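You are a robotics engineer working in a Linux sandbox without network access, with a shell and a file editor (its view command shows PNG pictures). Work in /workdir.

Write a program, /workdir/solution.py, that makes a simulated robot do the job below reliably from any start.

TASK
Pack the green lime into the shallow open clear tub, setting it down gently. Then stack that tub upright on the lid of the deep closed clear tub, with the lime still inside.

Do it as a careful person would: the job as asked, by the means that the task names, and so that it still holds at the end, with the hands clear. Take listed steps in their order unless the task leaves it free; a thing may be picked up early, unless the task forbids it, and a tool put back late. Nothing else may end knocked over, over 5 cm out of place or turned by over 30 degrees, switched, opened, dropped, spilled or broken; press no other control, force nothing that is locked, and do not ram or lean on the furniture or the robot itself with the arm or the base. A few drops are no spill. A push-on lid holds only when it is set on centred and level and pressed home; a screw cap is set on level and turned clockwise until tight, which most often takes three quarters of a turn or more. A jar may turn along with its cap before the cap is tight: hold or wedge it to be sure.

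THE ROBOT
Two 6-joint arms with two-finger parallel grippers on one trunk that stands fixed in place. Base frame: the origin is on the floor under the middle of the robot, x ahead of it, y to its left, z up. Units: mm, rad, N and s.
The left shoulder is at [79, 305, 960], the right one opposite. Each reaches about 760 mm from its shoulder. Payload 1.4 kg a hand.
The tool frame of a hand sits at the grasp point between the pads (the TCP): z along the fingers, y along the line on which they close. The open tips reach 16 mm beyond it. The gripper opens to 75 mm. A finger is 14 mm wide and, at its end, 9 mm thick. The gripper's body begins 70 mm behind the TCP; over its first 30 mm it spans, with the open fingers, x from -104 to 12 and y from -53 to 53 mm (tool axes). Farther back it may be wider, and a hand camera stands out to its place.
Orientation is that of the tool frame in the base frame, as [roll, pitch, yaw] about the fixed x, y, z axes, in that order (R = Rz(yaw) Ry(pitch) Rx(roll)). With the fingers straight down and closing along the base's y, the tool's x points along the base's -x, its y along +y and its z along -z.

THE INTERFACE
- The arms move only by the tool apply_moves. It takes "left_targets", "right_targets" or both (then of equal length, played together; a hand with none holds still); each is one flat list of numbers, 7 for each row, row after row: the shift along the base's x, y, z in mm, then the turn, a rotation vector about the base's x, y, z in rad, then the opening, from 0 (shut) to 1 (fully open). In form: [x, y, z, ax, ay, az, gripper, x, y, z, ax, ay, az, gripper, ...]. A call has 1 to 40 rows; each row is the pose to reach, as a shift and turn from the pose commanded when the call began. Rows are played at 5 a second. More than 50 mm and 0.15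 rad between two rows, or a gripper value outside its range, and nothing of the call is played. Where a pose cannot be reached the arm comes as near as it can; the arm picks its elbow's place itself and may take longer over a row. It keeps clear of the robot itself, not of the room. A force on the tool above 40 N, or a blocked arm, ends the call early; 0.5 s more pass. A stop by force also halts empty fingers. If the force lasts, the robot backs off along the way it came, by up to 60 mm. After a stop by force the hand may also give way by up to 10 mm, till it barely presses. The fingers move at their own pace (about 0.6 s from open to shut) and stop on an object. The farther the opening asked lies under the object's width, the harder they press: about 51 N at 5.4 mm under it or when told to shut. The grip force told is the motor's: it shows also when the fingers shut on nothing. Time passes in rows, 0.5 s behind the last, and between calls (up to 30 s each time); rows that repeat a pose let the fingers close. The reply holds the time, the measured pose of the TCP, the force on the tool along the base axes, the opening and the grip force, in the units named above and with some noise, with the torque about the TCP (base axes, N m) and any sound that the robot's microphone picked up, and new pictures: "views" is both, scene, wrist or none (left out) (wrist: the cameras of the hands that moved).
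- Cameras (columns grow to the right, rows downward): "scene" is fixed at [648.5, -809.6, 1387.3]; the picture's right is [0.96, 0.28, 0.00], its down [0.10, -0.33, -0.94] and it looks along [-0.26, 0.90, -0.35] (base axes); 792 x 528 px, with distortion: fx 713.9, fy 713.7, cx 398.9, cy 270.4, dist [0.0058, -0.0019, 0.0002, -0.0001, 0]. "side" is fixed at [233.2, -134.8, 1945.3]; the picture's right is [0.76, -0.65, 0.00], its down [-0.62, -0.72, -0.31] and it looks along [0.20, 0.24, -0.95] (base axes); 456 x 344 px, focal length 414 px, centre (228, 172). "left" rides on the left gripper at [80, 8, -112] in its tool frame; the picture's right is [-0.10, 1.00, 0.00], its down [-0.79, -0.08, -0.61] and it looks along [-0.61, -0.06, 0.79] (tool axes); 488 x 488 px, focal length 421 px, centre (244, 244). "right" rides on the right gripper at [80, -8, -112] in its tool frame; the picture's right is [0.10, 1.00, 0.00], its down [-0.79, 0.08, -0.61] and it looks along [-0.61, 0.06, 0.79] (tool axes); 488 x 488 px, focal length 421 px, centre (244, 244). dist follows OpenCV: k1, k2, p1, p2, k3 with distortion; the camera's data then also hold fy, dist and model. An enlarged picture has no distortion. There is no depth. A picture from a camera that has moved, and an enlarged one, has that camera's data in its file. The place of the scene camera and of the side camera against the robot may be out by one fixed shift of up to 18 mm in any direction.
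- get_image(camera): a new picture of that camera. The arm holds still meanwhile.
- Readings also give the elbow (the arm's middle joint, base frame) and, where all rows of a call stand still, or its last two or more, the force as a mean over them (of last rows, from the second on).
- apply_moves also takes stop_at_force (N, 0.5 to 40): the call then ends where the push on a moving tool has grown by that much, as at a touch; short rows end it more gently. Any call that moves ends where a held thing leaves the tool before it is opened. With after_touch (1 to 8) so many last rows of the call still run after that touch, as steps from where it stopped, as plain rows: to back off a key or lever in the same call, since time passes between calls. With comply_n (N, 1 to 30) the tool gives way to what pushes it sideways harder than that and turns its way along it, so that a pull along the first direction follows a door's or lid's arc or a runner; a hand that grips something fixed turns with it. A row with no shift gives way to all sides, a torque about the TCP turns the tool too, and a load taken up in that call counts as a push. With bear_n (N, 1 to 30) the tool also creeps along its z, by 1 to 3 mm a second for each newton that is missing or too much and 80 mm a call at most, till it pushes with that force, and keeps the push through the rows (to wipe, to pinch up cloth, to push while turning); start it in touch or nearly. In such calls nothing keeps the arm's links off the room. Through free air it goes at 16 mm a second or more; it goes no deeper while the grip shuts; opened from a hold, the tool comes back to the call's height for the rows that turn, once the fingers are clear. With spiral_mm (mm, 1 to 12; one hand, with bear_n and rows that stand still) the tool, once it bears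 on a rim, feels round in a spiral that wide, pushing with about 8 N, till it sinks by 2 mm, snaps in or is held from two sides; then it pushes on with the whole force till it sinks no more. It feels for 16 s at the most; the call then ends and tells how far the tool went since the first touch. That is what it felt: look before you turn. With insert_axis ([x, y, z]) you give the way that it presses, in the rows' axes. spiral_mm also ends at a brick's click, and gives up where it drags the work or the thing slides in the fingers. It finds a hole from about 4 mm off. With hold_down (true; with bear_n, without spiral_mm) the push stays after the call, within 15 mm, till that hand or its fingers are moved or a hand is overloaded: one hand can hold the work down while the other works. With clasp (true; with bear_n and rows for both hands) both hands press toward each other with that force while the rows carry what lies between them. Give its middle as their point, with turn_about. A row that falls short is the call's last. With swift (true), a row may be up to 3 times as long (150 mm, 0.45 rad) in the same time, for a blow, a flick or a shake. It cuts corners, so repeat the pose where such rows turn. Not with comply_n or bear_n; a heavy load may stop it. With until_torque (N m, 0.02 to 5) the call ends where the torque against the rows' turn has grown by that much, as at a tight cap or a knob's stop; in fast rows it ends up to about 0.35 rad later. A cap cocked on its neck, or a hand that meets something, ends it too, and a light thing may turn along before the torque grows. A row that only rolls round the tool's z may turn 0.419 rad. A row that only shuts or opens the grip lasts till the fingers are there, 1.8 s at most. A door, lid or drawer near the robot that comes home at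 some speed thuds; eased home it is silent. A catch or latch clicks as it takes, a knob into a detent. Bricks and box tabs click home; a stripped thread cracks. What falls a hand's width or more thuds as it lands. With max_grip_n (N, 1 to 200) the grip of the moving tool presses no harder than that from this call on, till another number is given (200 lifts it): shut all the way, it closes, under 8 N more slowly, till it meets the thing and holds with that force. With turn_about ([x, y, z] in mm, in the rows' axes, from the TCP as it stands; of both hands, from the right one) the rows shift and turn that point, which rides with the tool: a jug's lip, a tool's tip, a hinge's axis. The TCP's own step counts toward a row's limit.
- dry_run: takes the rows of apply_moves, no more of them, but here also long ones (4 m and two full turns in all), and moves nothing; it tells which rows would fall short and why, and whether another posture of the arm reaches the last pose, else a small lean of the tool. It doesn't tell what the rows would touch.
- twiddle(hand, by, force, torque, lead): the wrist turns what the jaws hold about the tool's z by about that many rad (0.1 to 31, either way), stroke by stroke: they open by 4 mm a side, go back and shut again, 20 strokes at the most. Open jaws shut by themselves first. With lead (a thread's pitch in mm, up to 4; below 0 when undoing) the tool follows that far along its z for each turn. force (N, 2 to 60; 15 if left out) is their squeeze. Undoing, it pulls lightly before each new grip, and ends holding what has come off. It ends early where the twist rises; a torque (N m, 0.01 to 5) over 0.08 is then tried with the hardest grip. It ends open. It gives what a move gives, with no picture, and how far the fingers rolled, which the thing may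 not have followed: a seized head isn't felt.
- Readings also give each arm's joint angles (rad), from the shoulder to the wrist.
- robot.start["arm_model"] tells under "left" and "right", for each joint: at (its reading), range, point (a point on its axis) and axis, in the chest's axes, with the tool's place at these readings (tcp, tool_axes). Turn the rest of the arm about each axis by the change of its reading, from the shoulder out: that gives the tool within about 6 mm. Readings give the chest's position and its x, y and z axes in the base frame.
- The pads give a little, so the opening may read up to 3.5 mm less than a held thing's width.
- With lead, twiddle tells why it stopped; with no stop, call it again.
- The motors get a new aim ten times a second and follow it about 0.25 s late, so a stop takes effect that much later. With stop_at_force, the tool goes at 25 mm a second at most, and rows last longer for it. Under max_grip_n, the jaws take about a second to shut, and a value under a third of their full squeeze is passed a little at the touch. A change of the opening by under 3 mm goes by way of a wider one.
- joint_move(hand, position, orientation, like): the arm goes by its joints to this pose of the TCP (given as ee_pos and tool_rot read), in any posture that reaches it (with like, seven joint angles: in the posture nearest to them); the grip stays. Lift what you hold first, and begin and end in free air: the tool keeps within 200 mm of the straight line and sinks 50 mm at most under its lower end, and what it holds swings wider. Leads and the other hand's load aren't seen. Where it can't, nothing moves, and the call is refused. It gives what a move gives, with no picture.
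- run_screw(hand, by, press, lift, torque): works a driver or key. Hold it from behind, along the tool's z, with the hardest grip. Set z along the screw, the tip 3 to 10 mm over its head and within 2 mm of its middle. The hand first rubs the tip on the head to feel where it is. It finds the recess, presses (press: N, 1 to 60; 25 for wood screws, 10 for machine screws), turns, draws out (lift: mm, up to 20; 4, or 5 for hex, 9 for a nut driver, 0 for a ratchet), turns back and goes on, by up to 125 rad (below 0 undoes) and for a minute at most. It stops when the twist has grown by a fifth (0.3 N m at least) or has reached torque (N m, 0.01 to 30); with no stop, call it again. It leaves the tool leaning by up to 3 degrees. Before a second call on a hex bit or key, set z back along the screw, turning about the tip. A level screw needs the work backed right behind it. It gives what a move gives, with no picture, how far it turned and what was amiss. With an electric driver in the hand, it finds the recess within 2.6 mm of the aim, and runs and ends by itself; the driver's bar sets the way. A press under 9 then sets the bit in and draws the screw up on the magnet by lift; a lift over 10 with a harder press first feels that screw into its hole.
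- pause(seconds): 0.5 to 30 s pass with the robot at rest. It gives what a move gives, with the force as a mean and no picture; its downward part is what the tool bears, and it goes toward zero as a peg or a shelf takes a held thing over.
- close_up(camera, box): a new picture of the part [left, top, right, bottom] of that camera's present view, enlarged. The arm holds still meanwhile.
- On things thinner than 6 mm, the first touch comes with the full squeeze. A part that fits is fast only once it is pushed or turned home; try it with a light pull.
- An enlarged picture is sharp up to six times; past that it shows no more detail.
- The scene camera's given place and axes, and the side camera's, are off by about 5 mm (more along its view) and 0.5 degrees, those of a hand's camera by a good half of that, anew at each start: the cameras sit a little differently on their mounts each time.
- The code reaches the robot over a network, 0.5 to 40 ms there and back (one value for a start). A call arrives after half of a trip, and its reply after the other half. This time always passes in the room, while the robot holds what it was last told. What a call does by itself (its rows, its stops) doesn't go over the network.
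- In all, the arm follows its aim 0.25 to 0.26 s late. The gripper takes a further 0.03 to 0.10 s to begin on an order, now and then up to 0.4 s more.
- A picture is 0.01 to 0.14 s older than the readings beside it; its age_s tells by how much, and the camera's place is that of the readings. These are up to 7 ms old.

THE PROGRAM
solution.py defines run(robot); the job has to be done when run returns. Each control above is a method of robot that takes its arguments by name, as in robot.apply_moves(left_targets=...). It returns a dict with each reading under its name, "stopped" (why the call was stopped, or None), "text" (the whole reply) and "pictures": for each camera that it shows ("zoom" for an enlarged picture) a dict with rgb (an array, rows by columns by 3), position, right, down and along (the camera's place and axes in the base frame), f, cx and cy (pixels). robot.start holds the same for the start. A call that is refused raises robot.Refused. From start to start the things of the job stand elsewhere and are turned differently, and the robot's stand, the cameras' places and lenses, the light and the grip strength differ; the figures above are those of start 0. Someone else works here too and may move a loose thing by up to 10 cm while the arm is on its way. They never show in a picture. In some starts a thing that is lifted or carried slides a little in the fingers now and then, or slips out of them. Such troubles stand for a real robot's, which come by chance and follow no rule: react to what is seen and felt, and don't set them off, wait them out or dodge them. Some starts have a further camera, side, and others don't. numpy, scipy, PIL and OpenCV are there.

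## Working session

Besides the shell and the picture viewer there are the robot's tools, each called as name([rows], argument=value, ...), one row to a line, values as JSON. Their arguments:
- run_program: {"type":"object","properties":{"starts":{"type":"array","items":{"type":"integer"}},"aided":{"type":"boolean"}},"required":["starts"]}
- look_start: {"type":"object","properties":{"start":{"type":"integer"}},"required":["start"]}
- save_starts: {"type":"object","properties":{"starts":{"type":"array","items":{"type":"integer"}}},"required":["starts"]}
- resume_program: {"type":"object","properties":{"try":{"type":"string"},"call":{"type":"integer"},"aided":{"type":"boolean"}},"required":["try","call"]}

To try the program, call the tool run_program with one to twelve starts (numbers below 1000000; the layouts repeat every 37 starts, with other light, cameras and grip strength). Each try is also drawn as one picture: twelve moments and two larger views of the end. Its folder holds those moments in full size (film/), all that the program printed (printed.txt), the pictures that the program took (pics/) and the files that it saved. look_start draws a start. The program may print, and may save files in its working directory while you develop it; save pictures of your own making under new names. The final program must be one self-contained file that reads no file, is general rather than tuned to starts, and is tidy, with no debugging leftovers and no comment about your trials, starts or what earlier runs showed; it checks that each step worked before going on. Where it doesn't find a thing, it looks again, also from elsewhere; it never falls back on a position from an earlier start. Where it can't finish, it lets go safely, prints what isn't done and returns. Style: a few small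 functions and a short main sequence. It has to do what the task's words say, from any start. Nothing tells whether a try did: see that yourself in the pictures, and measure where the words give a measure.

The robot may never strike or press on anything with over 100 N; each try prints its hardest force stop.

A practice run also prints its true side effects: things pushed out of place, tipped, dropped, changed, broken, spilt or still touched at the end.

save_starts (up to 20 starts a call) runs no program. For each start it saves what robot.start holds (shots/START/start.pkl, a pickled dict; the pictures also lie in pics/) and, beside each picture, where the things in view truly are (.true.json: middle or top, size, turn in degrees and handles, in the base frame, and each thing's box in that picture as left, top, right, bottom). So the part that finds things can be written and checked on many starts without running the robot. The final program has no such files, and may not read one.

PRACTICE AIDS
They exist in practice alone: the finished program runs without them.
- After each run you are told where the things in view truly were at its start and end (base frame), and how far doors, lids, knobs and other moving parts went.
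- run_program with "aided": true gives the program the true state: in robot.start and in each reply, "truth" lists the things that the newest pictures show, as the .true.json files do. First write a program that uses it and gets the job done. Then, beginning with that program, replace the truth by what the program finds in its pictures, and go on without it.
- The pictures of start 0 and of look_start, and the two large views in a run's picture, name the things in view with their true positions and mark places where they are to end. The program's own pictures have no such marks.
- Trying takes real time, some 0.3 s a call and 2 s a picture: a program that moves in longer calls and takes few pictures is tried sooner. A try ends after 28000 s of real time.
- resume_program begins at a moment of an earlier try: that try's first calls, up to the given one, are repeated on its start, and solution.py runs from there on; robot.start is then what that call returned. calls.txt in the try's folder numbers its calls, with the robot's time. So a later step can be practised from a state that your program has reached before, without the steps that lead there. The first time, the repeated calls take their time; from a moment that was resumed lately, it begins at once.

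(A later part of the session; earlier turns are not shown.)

View /tmp/z1024.png

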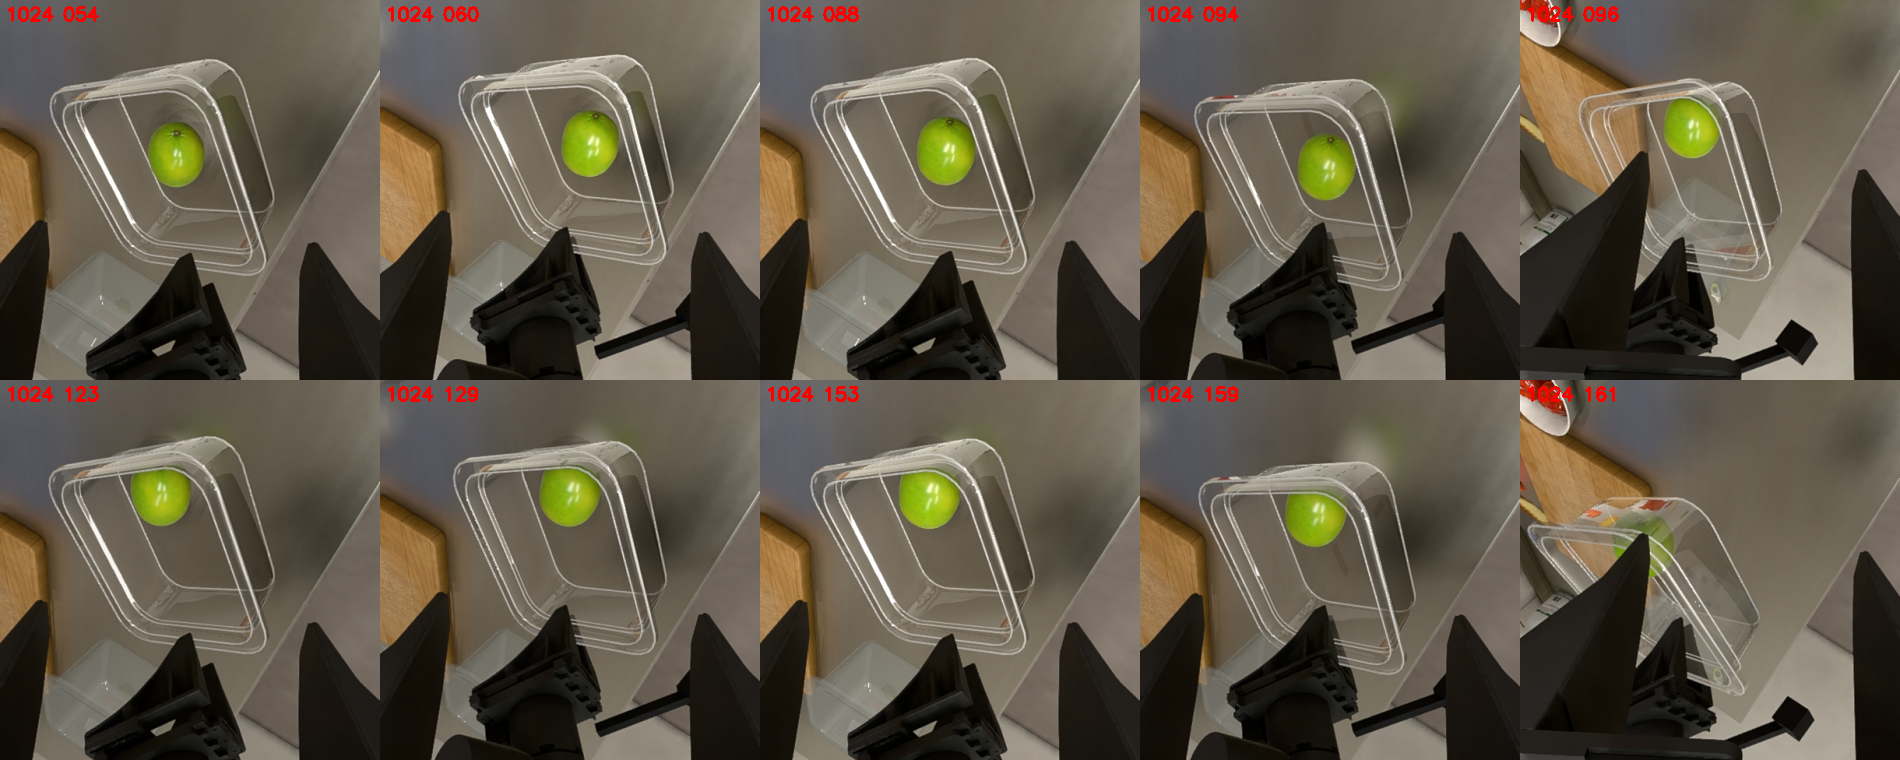

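View /tmp/z1021.png

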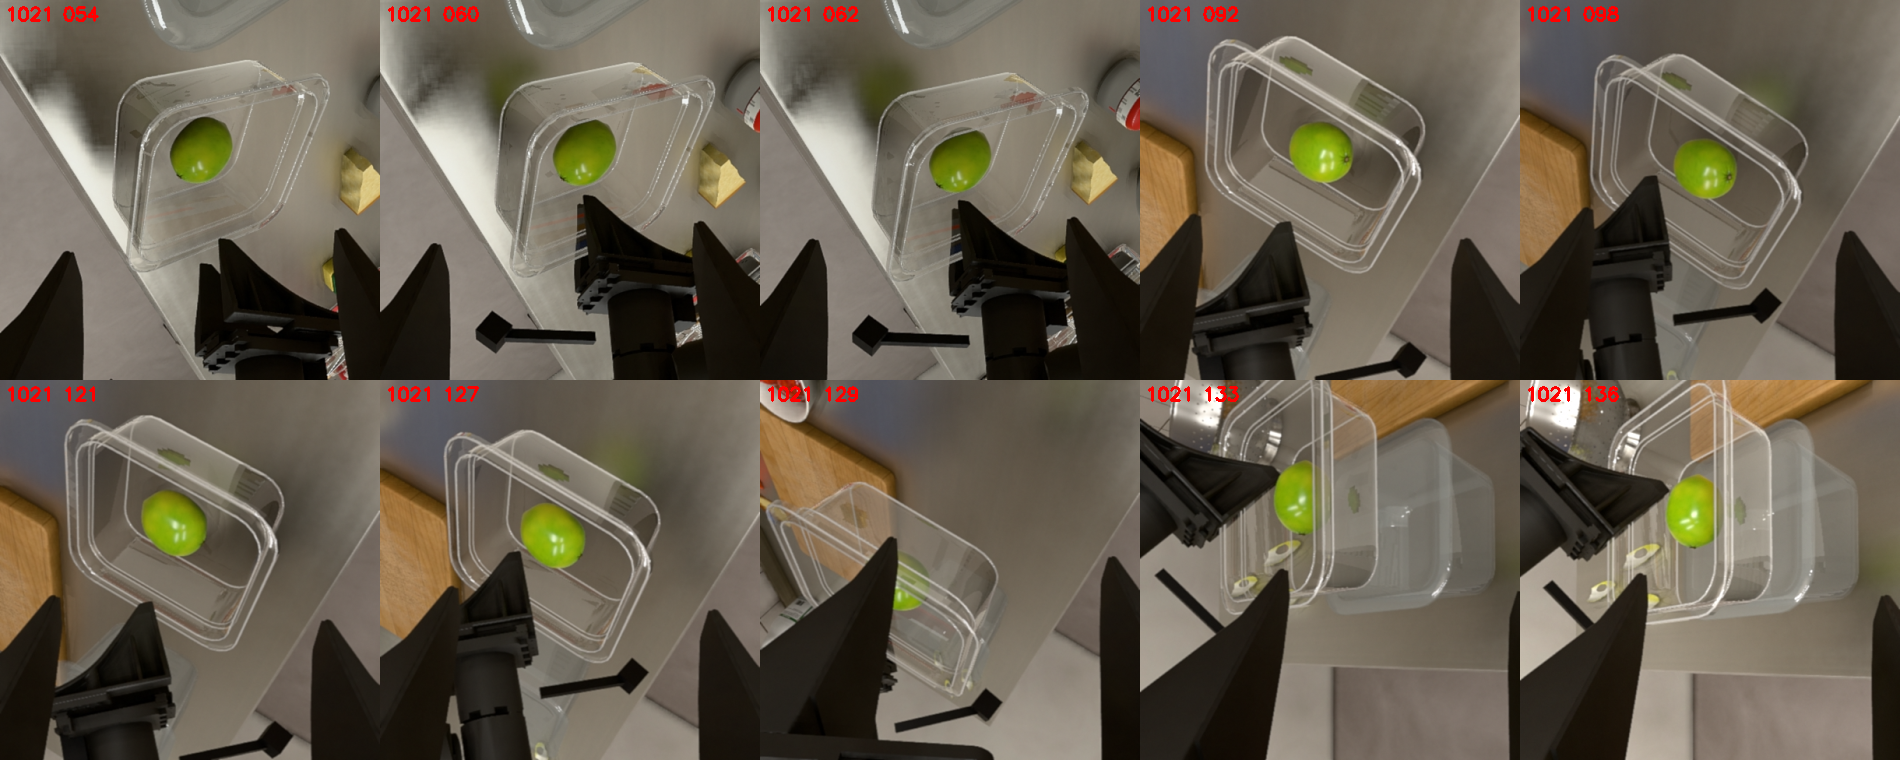

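View /tmp/z1015.png

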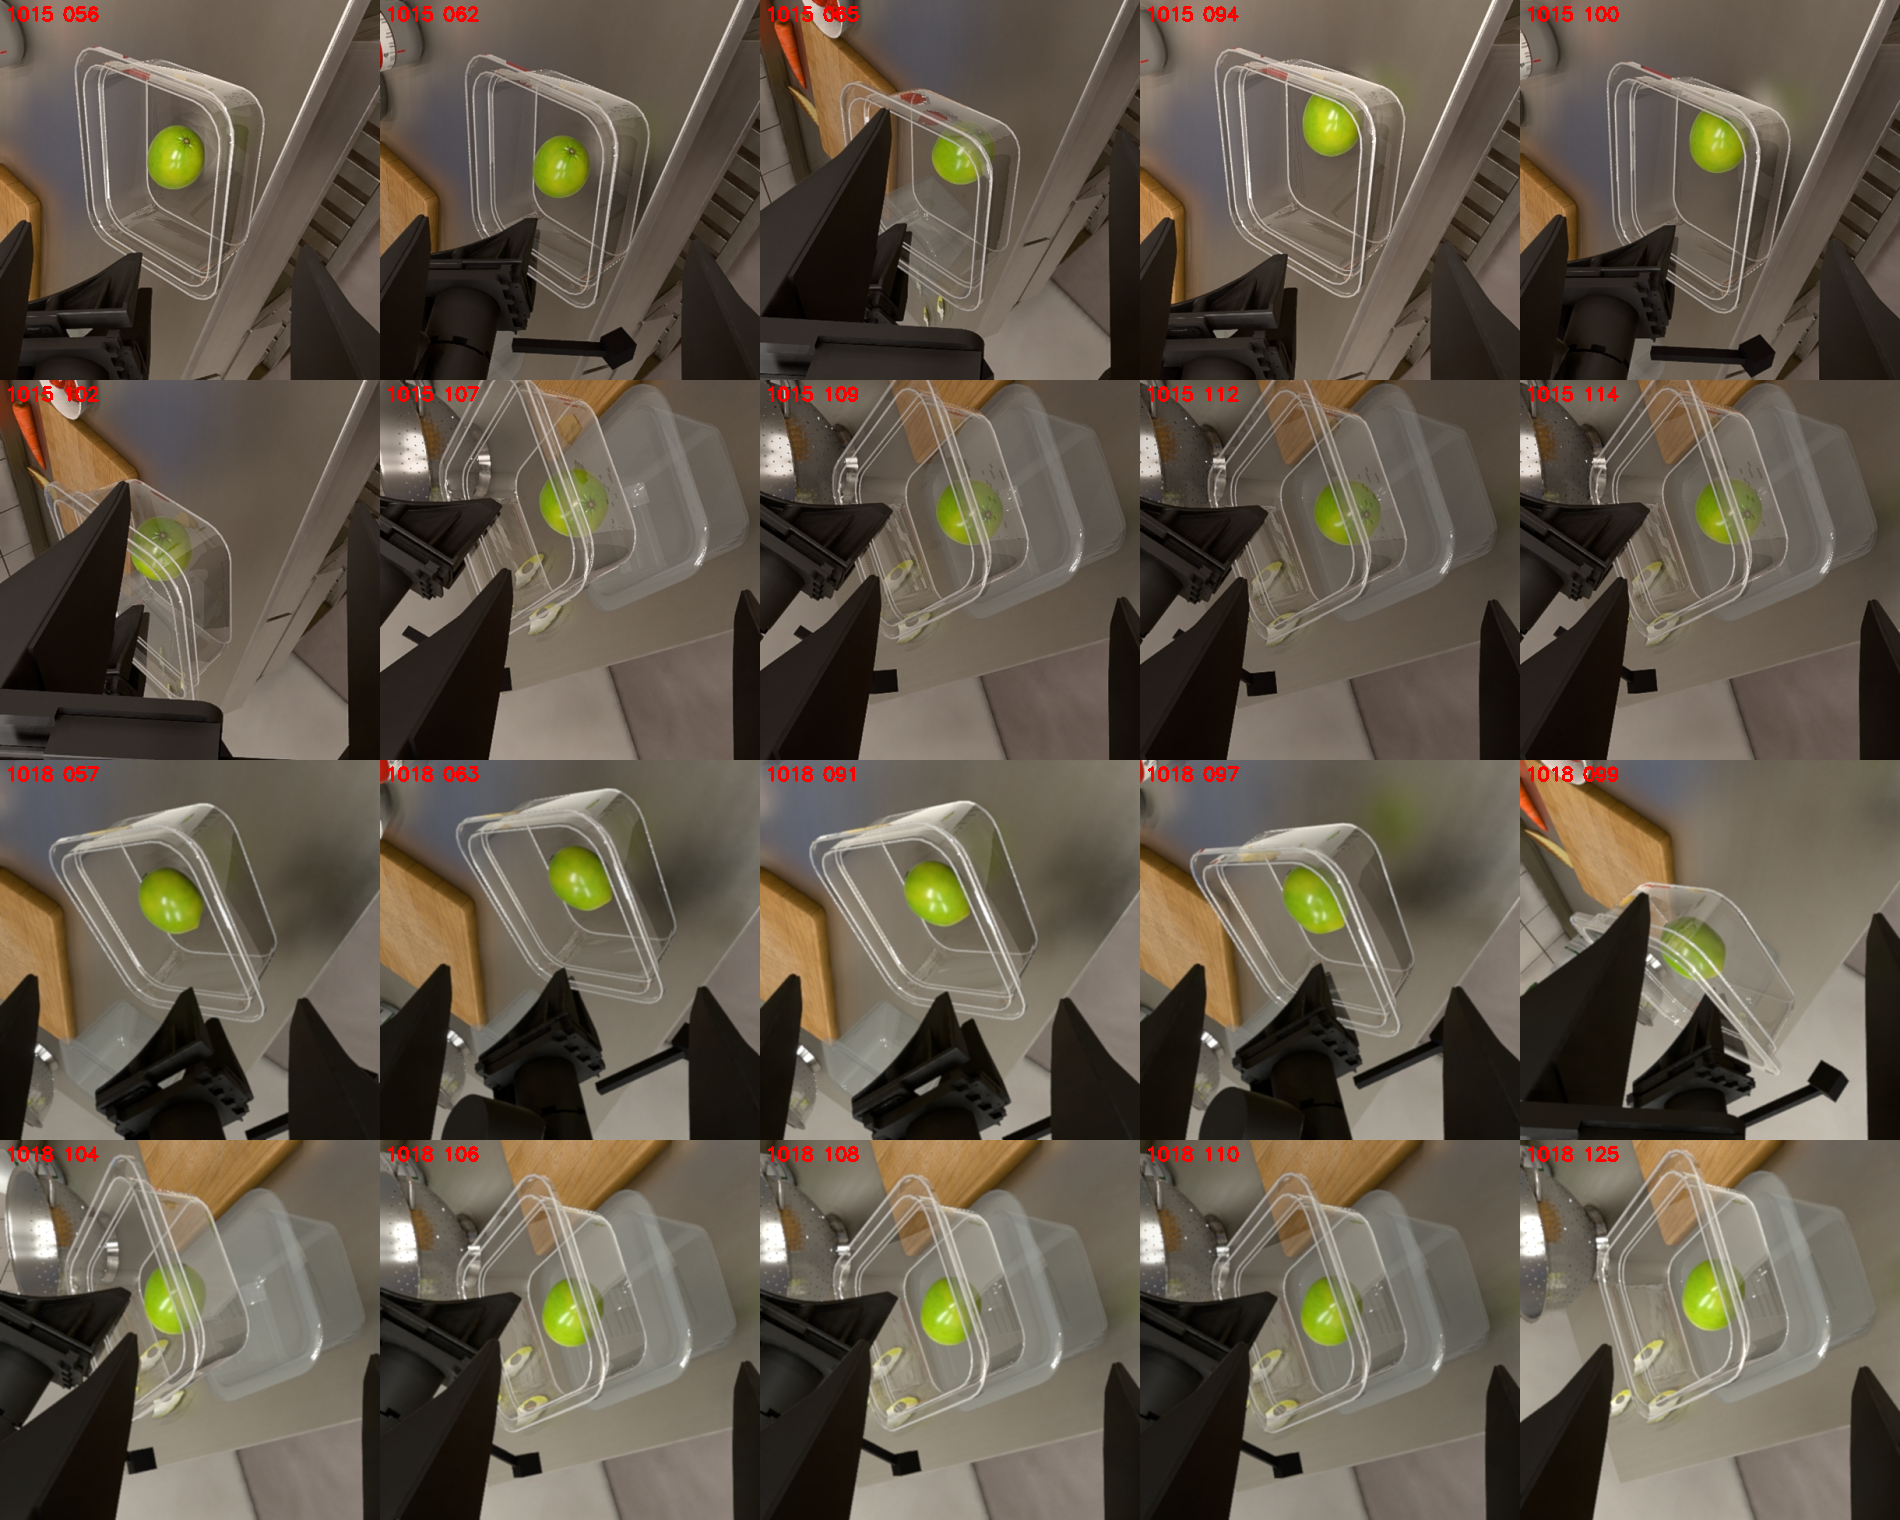

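```bash
cd /workdir; cmp solution.py runs/034_start1024/solution.py && cmp solution.py runs/033_start1001/solution.py && echo "same as tested"; grep -nE "open\(|truth|pickle|imwrite|imread|json" solution.py || echo "no file access, no truth"; cat runs/03[34]_*/printed.txt | sort | uniq -c
```

```text
same as tested
no file access, no truth
     24 Done: the lime lies in the shallow tub, and that stands on the lid of the deep one.
      1 Trouble: stopped in row 15 (left hand): the held thing left the tool; the commanded pose is now the measured one.
      6 Trouble: the tub slid in the fingers.
```

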